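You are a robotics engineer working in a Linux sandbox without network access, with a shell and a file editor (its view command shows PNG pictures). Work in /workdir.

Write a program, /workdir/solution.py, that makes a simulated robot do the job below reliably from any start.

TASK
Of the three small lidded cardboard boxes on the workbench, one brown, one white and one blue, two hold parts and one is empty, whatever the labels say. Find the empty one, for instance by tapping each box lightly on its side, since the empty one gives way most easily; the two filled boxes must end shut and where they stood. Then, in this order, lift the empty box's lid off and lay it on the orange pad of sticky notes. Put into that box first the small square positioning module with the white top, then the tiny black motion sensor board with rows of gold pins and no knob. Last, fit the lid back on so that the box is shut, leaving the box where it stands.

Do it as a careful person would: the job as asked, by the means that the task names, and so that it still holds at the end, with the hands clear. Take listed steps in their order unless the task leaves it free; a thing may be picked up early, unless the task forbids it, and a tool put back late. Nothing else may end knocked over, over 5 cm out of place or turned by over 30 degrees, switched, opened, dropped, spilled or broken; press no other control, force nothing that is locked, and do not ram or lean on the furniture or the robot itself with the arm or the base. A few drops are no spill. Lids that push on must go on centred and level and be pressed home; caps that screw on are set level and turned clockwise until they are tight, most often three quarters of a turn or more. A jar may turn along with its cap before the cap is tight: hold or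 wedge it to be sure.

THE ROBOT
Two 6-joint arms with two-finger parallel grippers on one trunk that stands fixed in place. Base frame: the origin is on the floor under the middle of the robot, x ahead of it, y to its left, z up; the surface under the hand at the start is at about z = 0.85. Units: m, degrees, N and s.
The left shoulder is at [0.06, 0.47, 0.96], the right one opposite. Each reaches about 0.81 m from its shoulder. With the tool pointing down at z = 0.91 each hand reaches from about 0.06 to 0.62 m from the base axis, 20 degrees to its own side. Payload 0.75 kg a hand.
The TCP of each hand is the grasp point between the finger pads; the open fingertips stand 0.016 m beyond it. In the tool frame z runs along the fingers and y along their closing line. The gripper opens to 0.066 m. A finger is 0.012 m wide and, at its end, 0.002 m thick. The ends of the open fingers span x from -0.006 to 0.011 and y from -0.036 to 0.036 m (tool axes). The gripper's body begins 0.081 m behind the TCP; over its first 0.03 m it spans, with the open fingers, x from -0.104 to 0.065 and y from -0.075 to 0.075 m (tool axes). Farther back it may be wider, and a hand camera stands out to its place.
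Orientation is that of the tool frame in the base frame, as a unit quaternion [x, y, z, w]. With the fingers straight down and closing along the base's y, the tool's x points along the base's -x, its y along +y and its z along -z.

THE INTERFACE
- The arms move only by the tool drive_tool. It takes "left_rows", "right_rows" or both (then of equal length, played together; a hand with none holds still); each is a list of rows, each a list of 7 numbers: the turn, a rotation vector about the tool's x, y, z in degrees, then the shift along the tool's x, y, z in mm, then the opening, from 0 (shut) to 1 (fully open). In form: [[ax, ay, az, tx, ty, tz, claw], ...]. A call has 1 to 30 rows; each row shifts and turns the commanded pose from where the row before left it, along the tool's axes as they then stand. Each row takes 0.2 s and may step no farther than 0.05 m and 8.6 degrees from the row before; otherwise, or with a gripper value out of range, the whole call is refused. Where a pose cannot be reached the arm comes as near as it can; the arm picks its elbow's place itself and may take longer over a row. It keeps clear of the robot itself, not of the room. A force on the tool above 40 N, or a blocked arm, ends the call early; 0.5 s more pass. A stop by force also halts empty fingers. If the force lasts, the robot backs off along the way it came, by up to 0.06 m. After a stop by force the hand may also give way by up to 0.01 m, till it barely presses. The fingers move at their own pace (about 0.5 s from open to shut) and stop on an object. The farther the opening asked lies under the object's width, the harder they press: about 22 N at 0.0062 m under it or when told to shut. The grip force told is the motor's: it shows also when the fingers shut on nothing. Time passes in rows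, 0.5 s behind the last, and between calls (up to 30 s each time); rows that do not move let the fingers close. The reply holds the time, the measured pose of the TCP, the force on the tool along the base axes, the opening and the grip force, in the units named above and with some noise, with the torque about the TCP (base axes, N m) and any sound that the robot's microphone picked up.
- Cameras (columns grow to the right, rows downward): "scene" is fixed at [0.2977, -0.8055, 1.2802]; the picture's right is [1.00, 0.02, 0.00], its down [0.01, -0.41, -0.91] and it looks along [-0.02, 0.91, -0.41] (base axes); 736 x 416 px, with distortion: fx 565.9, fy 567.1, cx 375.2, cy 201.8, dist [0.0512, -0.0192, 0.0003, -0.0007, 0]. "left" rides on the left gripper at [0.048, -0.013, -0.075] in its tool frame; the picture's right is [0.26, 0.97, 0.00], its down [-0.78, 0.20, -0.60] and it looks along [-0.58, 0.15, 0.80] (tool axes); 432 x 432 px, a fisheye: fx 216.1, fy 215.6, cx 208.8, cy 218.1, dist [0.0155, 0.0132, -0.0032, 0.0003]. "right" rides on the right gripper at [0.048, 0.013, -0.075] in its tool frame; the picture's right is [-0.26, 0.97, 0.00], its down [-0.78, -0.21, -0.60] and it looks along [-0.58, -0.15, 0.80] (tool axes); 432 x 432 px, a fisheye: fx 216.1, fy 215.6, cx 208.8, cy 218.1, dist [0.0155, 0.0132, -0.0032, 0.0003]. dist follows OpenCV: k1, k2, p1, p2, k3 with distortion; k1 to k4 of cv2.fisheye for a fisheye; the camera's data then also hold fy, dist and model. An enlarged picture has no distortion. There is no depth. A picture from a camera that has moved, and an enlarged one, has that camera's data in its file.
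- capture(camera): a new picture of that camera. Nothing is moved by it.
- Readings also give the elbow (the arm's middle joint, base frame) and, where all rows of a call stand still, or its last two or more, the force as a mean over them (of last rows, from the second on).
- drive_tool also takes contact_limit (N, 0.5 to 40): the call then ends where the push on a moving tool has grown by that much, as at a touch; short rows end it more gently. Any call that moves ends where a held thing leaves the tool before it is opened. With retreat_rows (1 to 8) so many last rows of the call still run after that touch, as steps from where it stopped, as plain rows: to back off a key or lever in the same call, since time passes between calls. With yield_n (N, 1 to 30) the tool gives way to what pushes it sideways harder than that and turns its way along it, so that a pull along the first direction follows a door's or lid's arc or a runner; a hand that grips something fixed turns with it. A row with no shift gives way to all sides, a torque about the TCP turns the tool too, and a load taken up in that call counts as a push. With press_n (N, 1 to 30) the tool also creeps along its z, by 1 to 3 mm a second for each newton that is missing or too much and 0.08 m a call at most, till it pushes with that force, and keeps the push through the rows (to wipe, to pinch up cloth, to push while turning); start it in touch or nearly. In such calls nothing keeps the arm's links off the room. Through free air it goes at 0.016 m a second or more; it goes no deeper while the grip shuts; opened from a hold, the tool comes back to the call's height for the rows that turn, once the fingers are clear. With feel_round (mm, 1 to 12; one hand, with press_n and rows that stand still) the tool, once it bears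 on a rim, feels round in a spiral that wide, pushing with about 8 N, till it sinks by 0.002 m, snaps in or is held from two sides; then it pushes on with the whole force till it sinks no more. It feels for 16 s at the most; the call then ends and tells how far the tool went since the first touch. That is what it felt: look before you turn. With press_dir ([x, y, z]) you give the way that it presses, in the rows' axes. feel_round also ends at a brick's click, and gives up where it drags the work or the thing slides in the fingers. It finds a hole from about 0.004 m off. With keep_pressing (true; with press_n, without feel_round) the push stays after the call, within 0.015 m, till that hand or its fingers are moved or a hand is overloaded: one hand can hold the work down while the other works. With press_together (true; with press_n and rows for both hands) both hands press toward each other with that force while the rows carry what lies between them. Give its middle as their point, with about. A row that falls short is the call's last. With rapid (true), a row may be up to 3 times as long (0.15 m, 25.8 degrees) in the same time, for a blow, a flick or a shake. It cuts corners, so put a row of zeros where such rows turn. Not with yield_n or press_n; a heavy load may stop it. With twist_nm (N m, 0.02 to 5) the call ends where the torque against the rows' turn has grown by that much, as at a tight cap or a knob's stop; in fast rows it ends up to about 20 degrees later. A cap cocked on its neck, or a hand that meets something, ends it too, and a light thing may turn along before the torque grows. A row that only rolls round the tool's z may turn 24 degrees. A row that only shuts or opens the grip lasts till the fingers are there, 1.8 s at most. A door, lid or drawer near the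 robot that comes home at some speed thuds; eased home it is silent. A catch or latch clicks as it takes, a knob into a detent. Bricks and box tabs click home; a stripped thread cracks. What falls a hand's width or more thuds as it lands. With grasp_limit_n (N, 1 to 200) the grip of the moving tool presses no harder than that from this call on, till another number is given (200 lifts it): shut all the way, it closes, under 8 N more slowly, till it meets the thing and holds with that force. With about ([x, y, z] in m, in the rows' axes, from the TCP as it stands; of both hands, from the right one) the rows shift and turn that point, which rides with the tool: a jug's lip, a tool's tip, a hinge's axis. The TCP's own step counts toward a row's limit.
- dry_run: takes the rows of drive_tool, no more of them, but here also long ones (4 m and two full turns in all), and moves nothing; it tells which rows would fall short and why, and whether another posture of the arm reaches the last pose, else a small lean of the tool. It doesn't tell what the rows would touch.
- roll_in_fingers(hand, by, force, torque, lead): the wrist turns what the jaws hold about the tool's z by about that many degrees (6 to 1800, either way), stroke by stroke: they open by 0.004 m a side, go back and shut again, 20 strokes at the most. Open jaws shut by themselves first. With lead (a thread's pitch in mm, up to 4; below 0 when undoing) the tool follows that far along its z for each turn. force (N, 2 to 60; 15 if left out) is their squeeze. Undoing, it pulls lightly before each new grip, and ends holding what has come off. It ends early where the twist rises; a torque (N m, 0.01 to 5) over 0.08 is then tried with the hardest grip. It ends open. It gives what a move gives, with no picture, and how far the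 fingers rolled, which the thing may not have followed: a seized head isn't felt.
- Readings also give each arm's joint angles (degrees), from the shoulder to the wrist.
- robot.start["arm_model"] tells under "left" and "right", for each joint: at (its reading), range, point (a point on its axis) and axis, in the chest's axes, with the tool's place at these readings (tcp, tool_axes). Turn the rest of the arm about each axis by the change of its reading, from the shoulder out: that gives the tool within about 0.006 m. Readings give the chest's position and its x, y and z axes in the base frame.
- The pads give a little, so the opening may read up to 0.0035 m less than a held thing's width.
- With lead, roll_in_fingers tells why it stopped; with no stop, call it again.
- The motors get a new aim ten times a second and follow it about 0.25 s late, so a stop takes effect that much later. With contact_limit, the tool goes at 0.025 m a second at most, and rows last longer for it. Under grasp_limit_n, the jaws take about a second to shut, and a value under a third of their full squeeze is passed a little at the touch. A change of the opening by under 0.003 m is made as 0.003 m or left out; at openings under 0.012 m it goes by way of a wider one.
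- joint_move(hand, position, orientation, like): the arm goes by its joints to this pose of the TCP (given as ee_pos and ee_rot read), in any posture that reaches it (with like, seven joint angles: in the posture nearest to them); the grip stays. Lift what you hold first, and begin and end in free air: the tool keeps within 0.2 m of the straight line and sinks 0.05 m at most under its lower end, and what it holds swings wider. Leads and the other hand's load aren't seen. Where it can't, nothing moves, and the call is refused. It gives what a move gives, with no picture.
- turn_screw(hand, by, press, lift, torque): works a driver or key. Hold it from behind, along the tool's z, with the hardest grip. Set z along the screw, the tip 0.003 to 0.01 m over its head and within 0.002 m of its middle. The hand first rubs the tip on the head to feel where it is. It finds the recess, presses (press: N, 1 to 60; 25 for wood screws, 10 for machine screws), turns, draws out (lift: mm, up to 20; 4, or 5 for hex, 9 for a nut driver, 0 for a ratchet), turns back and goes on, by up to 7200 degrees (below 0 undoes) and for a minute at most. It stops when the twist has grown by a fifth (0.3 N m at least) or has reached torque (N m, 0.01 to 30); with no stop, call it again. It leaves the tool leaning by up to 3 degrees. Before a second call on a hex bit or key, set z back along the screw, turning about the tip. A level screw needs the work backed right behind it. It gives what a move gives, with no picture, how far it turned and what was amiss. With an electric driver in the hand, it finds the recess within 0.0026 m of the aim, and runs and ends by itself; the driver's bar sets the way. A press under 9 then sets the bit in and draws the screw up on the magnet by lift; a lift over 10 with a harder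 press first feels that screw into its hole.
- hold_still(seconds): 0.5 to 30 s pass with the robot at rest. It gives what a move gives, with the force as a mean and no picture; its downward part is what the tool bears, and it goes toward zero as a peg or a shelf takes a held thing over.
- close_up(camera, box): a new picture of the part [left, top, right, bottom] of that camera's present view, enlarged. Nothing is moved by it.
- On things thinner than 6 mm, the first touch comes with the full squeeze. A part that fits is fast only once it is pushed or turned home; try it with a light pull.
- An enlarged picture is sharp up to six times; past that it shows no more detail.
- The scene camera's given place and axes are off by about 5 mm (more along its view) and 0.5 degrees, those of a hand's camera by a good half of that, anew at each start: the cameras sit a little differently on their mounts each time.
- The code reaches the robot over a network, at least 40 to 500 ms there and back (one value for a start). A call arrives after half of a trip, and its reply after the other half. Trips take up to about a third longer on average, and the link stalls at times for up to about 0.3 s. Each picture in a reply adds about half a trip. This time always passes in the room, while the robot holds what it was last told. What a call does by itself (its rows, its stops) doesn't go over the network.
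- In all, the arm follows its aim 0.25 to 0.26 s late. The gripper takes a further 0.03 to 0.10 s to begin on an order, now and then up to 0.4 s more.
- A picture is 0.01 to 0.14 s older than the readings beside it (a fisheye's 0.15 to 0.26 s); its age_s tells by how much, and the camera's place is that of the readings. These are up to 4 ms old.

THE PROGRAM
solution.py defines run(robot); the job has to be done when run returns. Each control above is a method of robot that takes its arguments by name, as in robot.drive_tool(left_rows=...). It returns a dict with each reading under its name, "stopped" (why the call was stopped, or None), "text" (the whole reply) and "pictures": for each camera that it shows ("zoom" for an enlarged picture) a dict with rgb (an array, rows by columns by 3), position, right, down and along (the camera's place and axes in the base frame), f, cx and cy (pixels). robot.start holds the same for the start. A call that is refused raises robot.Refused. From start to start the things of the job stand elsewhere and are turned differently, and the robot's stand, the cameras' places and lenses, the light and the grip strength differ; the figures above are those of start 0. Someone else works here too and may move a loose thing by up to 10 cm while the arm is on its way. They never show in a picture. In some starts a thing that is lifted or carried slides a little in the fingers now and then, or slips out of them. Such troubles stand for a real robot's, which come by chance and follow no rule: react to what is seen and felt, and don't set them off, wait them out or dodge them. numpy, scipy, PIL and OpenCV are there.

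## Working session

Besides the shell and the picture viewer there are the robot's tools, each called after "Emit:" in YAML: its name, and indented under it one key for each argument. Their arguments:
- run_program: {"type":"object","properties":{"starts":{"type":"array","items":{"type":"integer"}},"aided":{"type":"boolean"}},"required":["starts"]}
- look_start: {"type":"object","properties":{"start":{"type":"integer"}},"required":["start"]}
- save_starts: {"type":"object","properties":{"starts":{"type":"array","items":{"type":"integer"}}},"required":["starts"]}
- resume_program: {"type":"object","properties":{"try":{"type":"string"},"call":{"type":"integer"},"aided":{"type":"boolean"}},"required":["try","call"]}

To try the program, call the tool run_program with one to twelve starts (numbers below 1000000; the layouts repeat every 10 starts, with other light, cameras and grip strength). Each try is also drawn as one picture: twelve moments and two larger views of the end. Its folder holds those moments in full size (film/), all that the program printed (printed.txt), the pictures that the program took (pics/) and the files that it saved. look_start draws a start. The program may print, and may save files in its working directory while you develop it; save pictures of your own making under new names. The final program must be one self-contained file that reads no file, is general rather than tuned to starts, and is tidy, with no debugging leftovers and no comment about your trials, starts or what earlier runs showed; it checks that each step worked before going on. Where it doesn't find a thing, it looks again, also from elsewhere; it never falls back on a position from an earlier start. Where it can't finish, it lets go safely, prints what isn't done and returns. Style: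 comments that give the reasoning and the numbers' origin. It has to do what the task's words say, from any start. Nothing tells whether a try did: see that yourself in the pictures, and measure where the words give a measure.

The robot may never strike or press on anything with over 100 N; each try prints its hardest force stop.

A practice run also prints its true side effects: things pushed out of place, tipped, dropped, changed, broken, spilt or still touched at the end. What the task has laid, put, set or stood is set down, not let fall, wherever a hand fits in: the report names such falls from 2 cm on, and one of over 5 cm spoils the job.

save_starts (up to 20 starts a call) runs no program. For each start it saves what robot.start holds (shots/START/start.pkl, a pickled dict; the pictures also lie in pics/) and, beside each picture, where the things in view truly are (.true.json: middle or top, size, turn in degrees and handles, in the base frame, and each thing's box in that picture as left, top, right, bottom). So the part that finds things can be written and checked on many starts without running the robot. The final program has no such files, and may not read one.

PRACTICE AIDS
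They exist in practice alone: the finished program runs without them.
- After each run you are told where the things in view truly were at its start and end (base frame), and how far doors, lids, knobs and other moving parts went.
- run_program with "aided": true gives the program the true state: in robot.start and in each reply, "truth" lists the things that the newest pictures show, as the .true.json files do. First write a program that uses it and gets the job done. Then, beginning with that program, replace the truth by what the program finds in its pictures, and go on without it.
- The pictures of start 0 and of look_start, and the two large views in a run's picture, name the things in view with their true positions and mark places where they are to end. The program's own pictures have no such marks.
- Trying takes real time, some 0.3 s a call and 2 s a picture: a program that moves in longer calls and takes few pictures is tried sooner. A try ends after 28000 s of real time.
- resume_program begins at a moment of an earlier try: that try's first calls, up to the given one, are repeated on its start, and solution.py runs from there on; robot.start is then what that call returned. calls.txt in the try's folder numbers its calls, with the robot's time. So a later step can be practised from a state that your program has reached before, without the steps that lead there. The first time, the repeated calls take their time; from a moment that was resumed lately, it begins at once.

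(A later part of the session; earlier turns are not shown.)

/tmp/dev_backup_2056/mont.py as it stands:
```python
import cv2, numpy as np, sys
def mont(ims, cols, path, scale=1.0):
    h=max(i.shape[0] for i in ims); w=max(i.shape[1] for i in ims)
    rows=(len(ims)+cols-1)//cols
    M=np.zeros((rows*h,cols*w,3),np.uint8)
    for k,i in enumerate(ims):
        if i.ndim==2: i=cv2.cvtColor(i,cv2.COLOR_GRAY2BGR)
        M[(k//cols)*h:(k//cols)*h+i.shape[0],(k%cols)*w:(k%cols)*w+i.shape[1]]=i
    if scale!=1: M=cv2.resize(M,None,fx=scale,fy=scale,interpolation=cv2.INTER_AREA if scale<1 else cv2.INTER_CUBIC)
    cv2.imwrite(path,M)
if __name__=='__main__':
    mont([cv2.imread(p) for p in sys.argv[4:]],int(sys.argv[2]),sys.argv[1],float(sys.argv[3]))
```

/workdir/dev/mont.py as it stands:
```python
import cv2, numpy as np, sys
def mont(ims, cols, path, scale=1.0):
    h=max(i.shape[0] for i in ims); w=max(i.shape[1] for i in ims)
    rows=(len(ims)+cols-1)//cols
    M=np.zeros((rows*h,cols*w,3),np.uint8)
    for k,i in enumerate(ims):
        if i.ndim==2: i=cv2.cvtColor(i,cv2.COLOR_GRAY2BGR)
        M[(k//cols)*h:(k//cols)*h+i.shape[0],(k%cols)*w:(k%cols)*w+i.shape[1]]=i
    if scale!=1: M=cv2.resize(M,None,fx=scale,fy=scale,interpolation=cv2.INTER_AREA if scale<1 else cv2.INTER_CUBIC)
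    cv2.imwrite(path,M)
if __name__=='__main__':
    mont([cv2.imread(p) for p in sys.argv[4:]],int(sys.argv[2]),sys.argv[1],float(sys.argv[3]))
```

View /workdir/dev/m1.png

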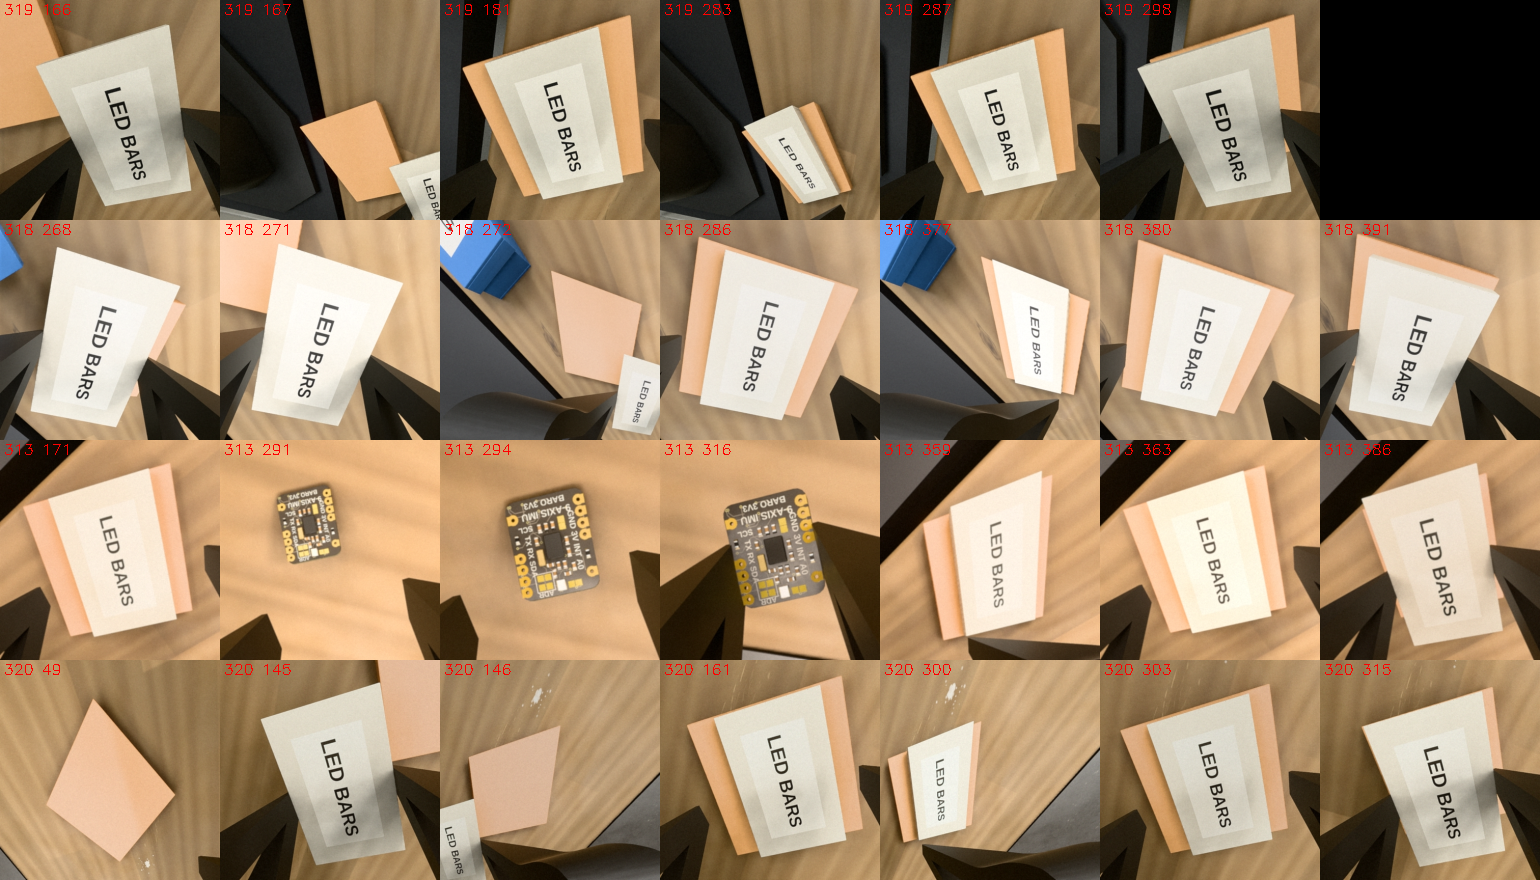

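View /workdir/runs/089_start318/film.png

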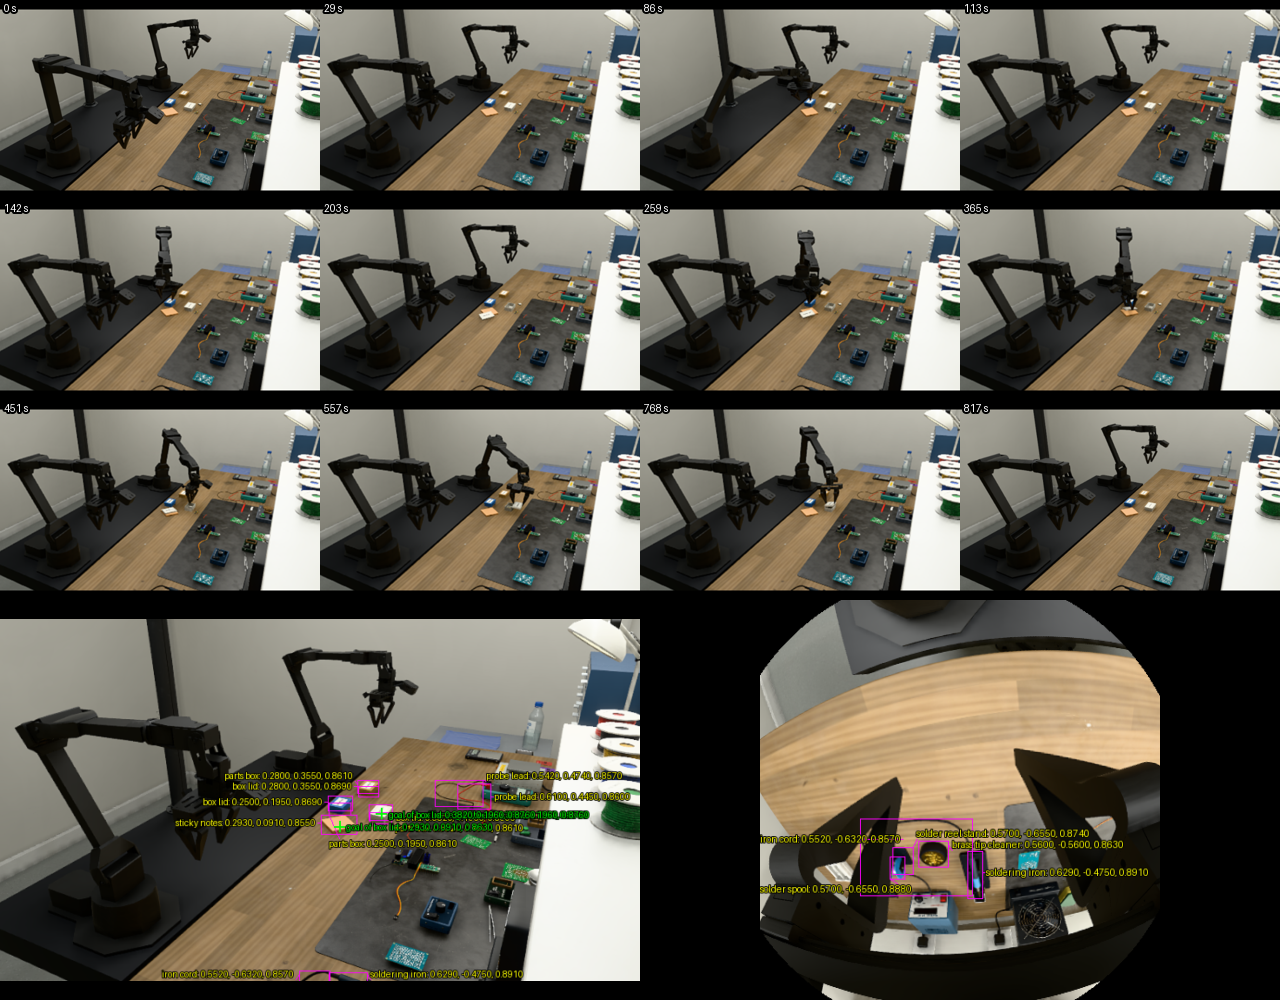

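```bash
cd /workdir/dev; python3 - <<'E'
import glob,cv2
from mont import mont
ims=[]
for r in sorted(glob.glob('/workdir/runs/089_*')):
    fs=glob.glob(r+'/film/*.png'); t=lambda f:int(f.split('_')[-1][:-5])
    f=max(fs,key=t)
    i=cv2.imread(f)[110:400,110:620].copy(); cv2.putText(i,f'{r[-3:]} {t(f)}s',(3,14),0,.5,(0,0,255),1); ims.append(i)
mont(ims,3,'m1.png')
E
cmp /workdir/solution.py /workdir/runs/089_start321/solution.py && echo same
```

```text
same
```

View /workdir/dev/m1.png

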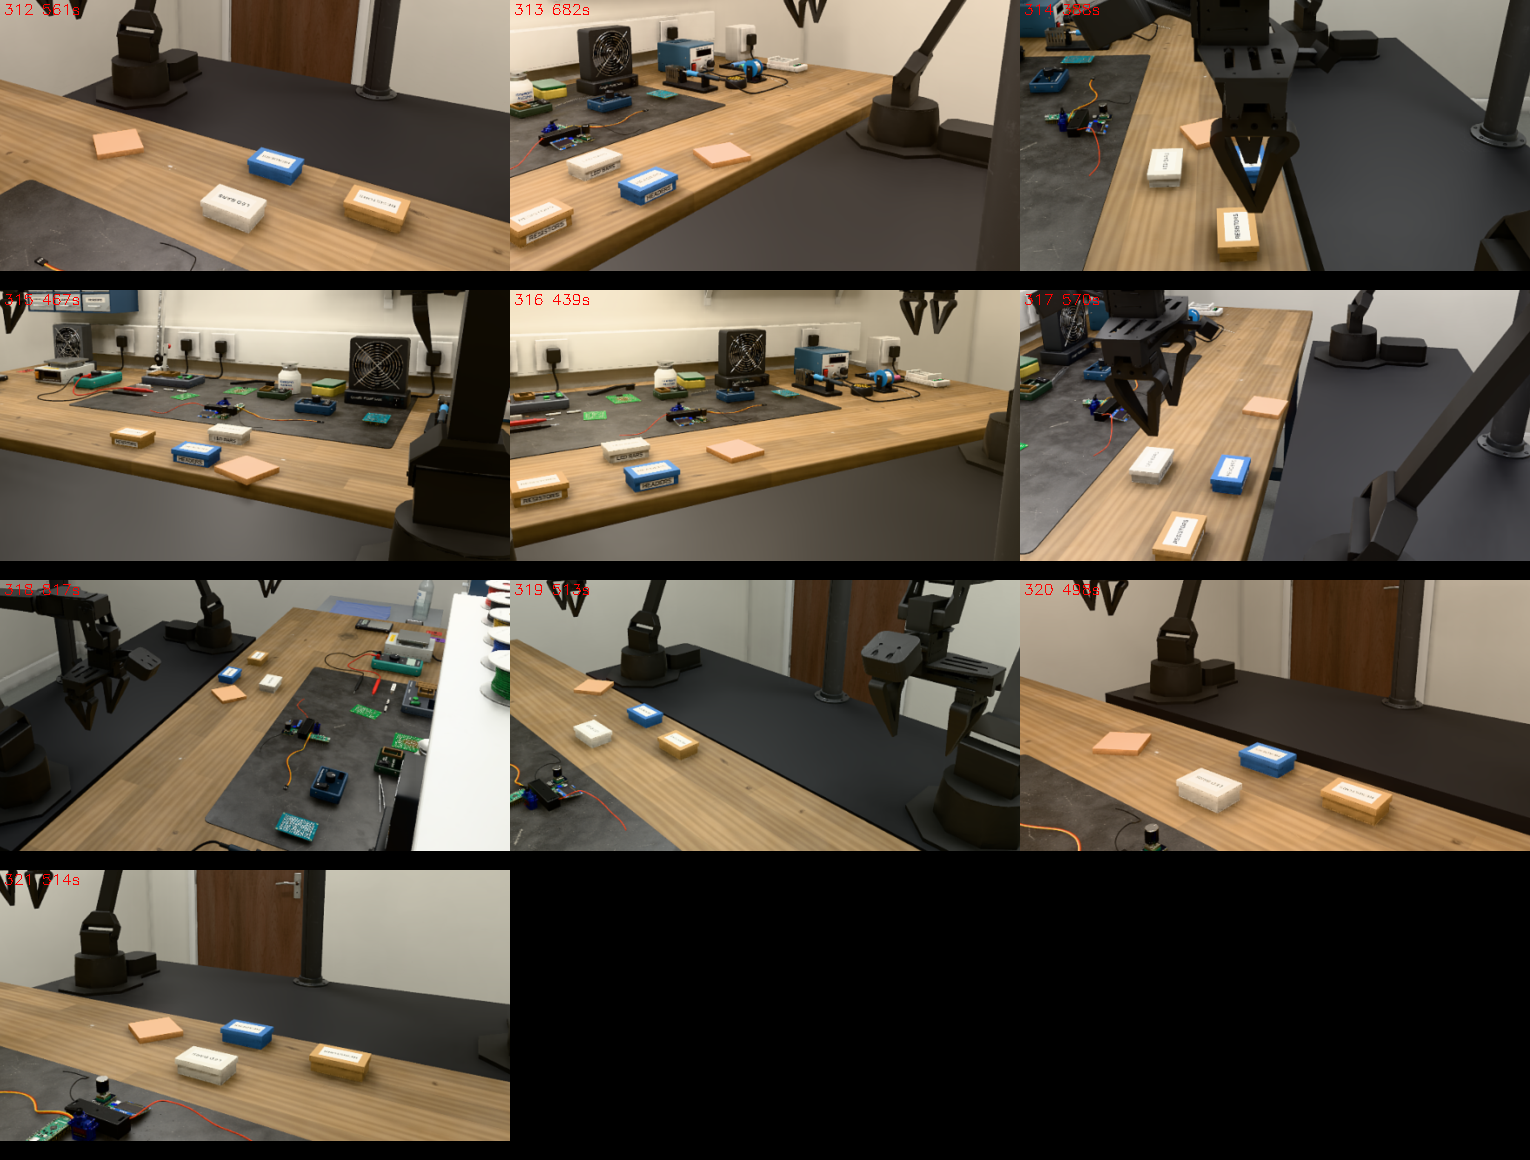

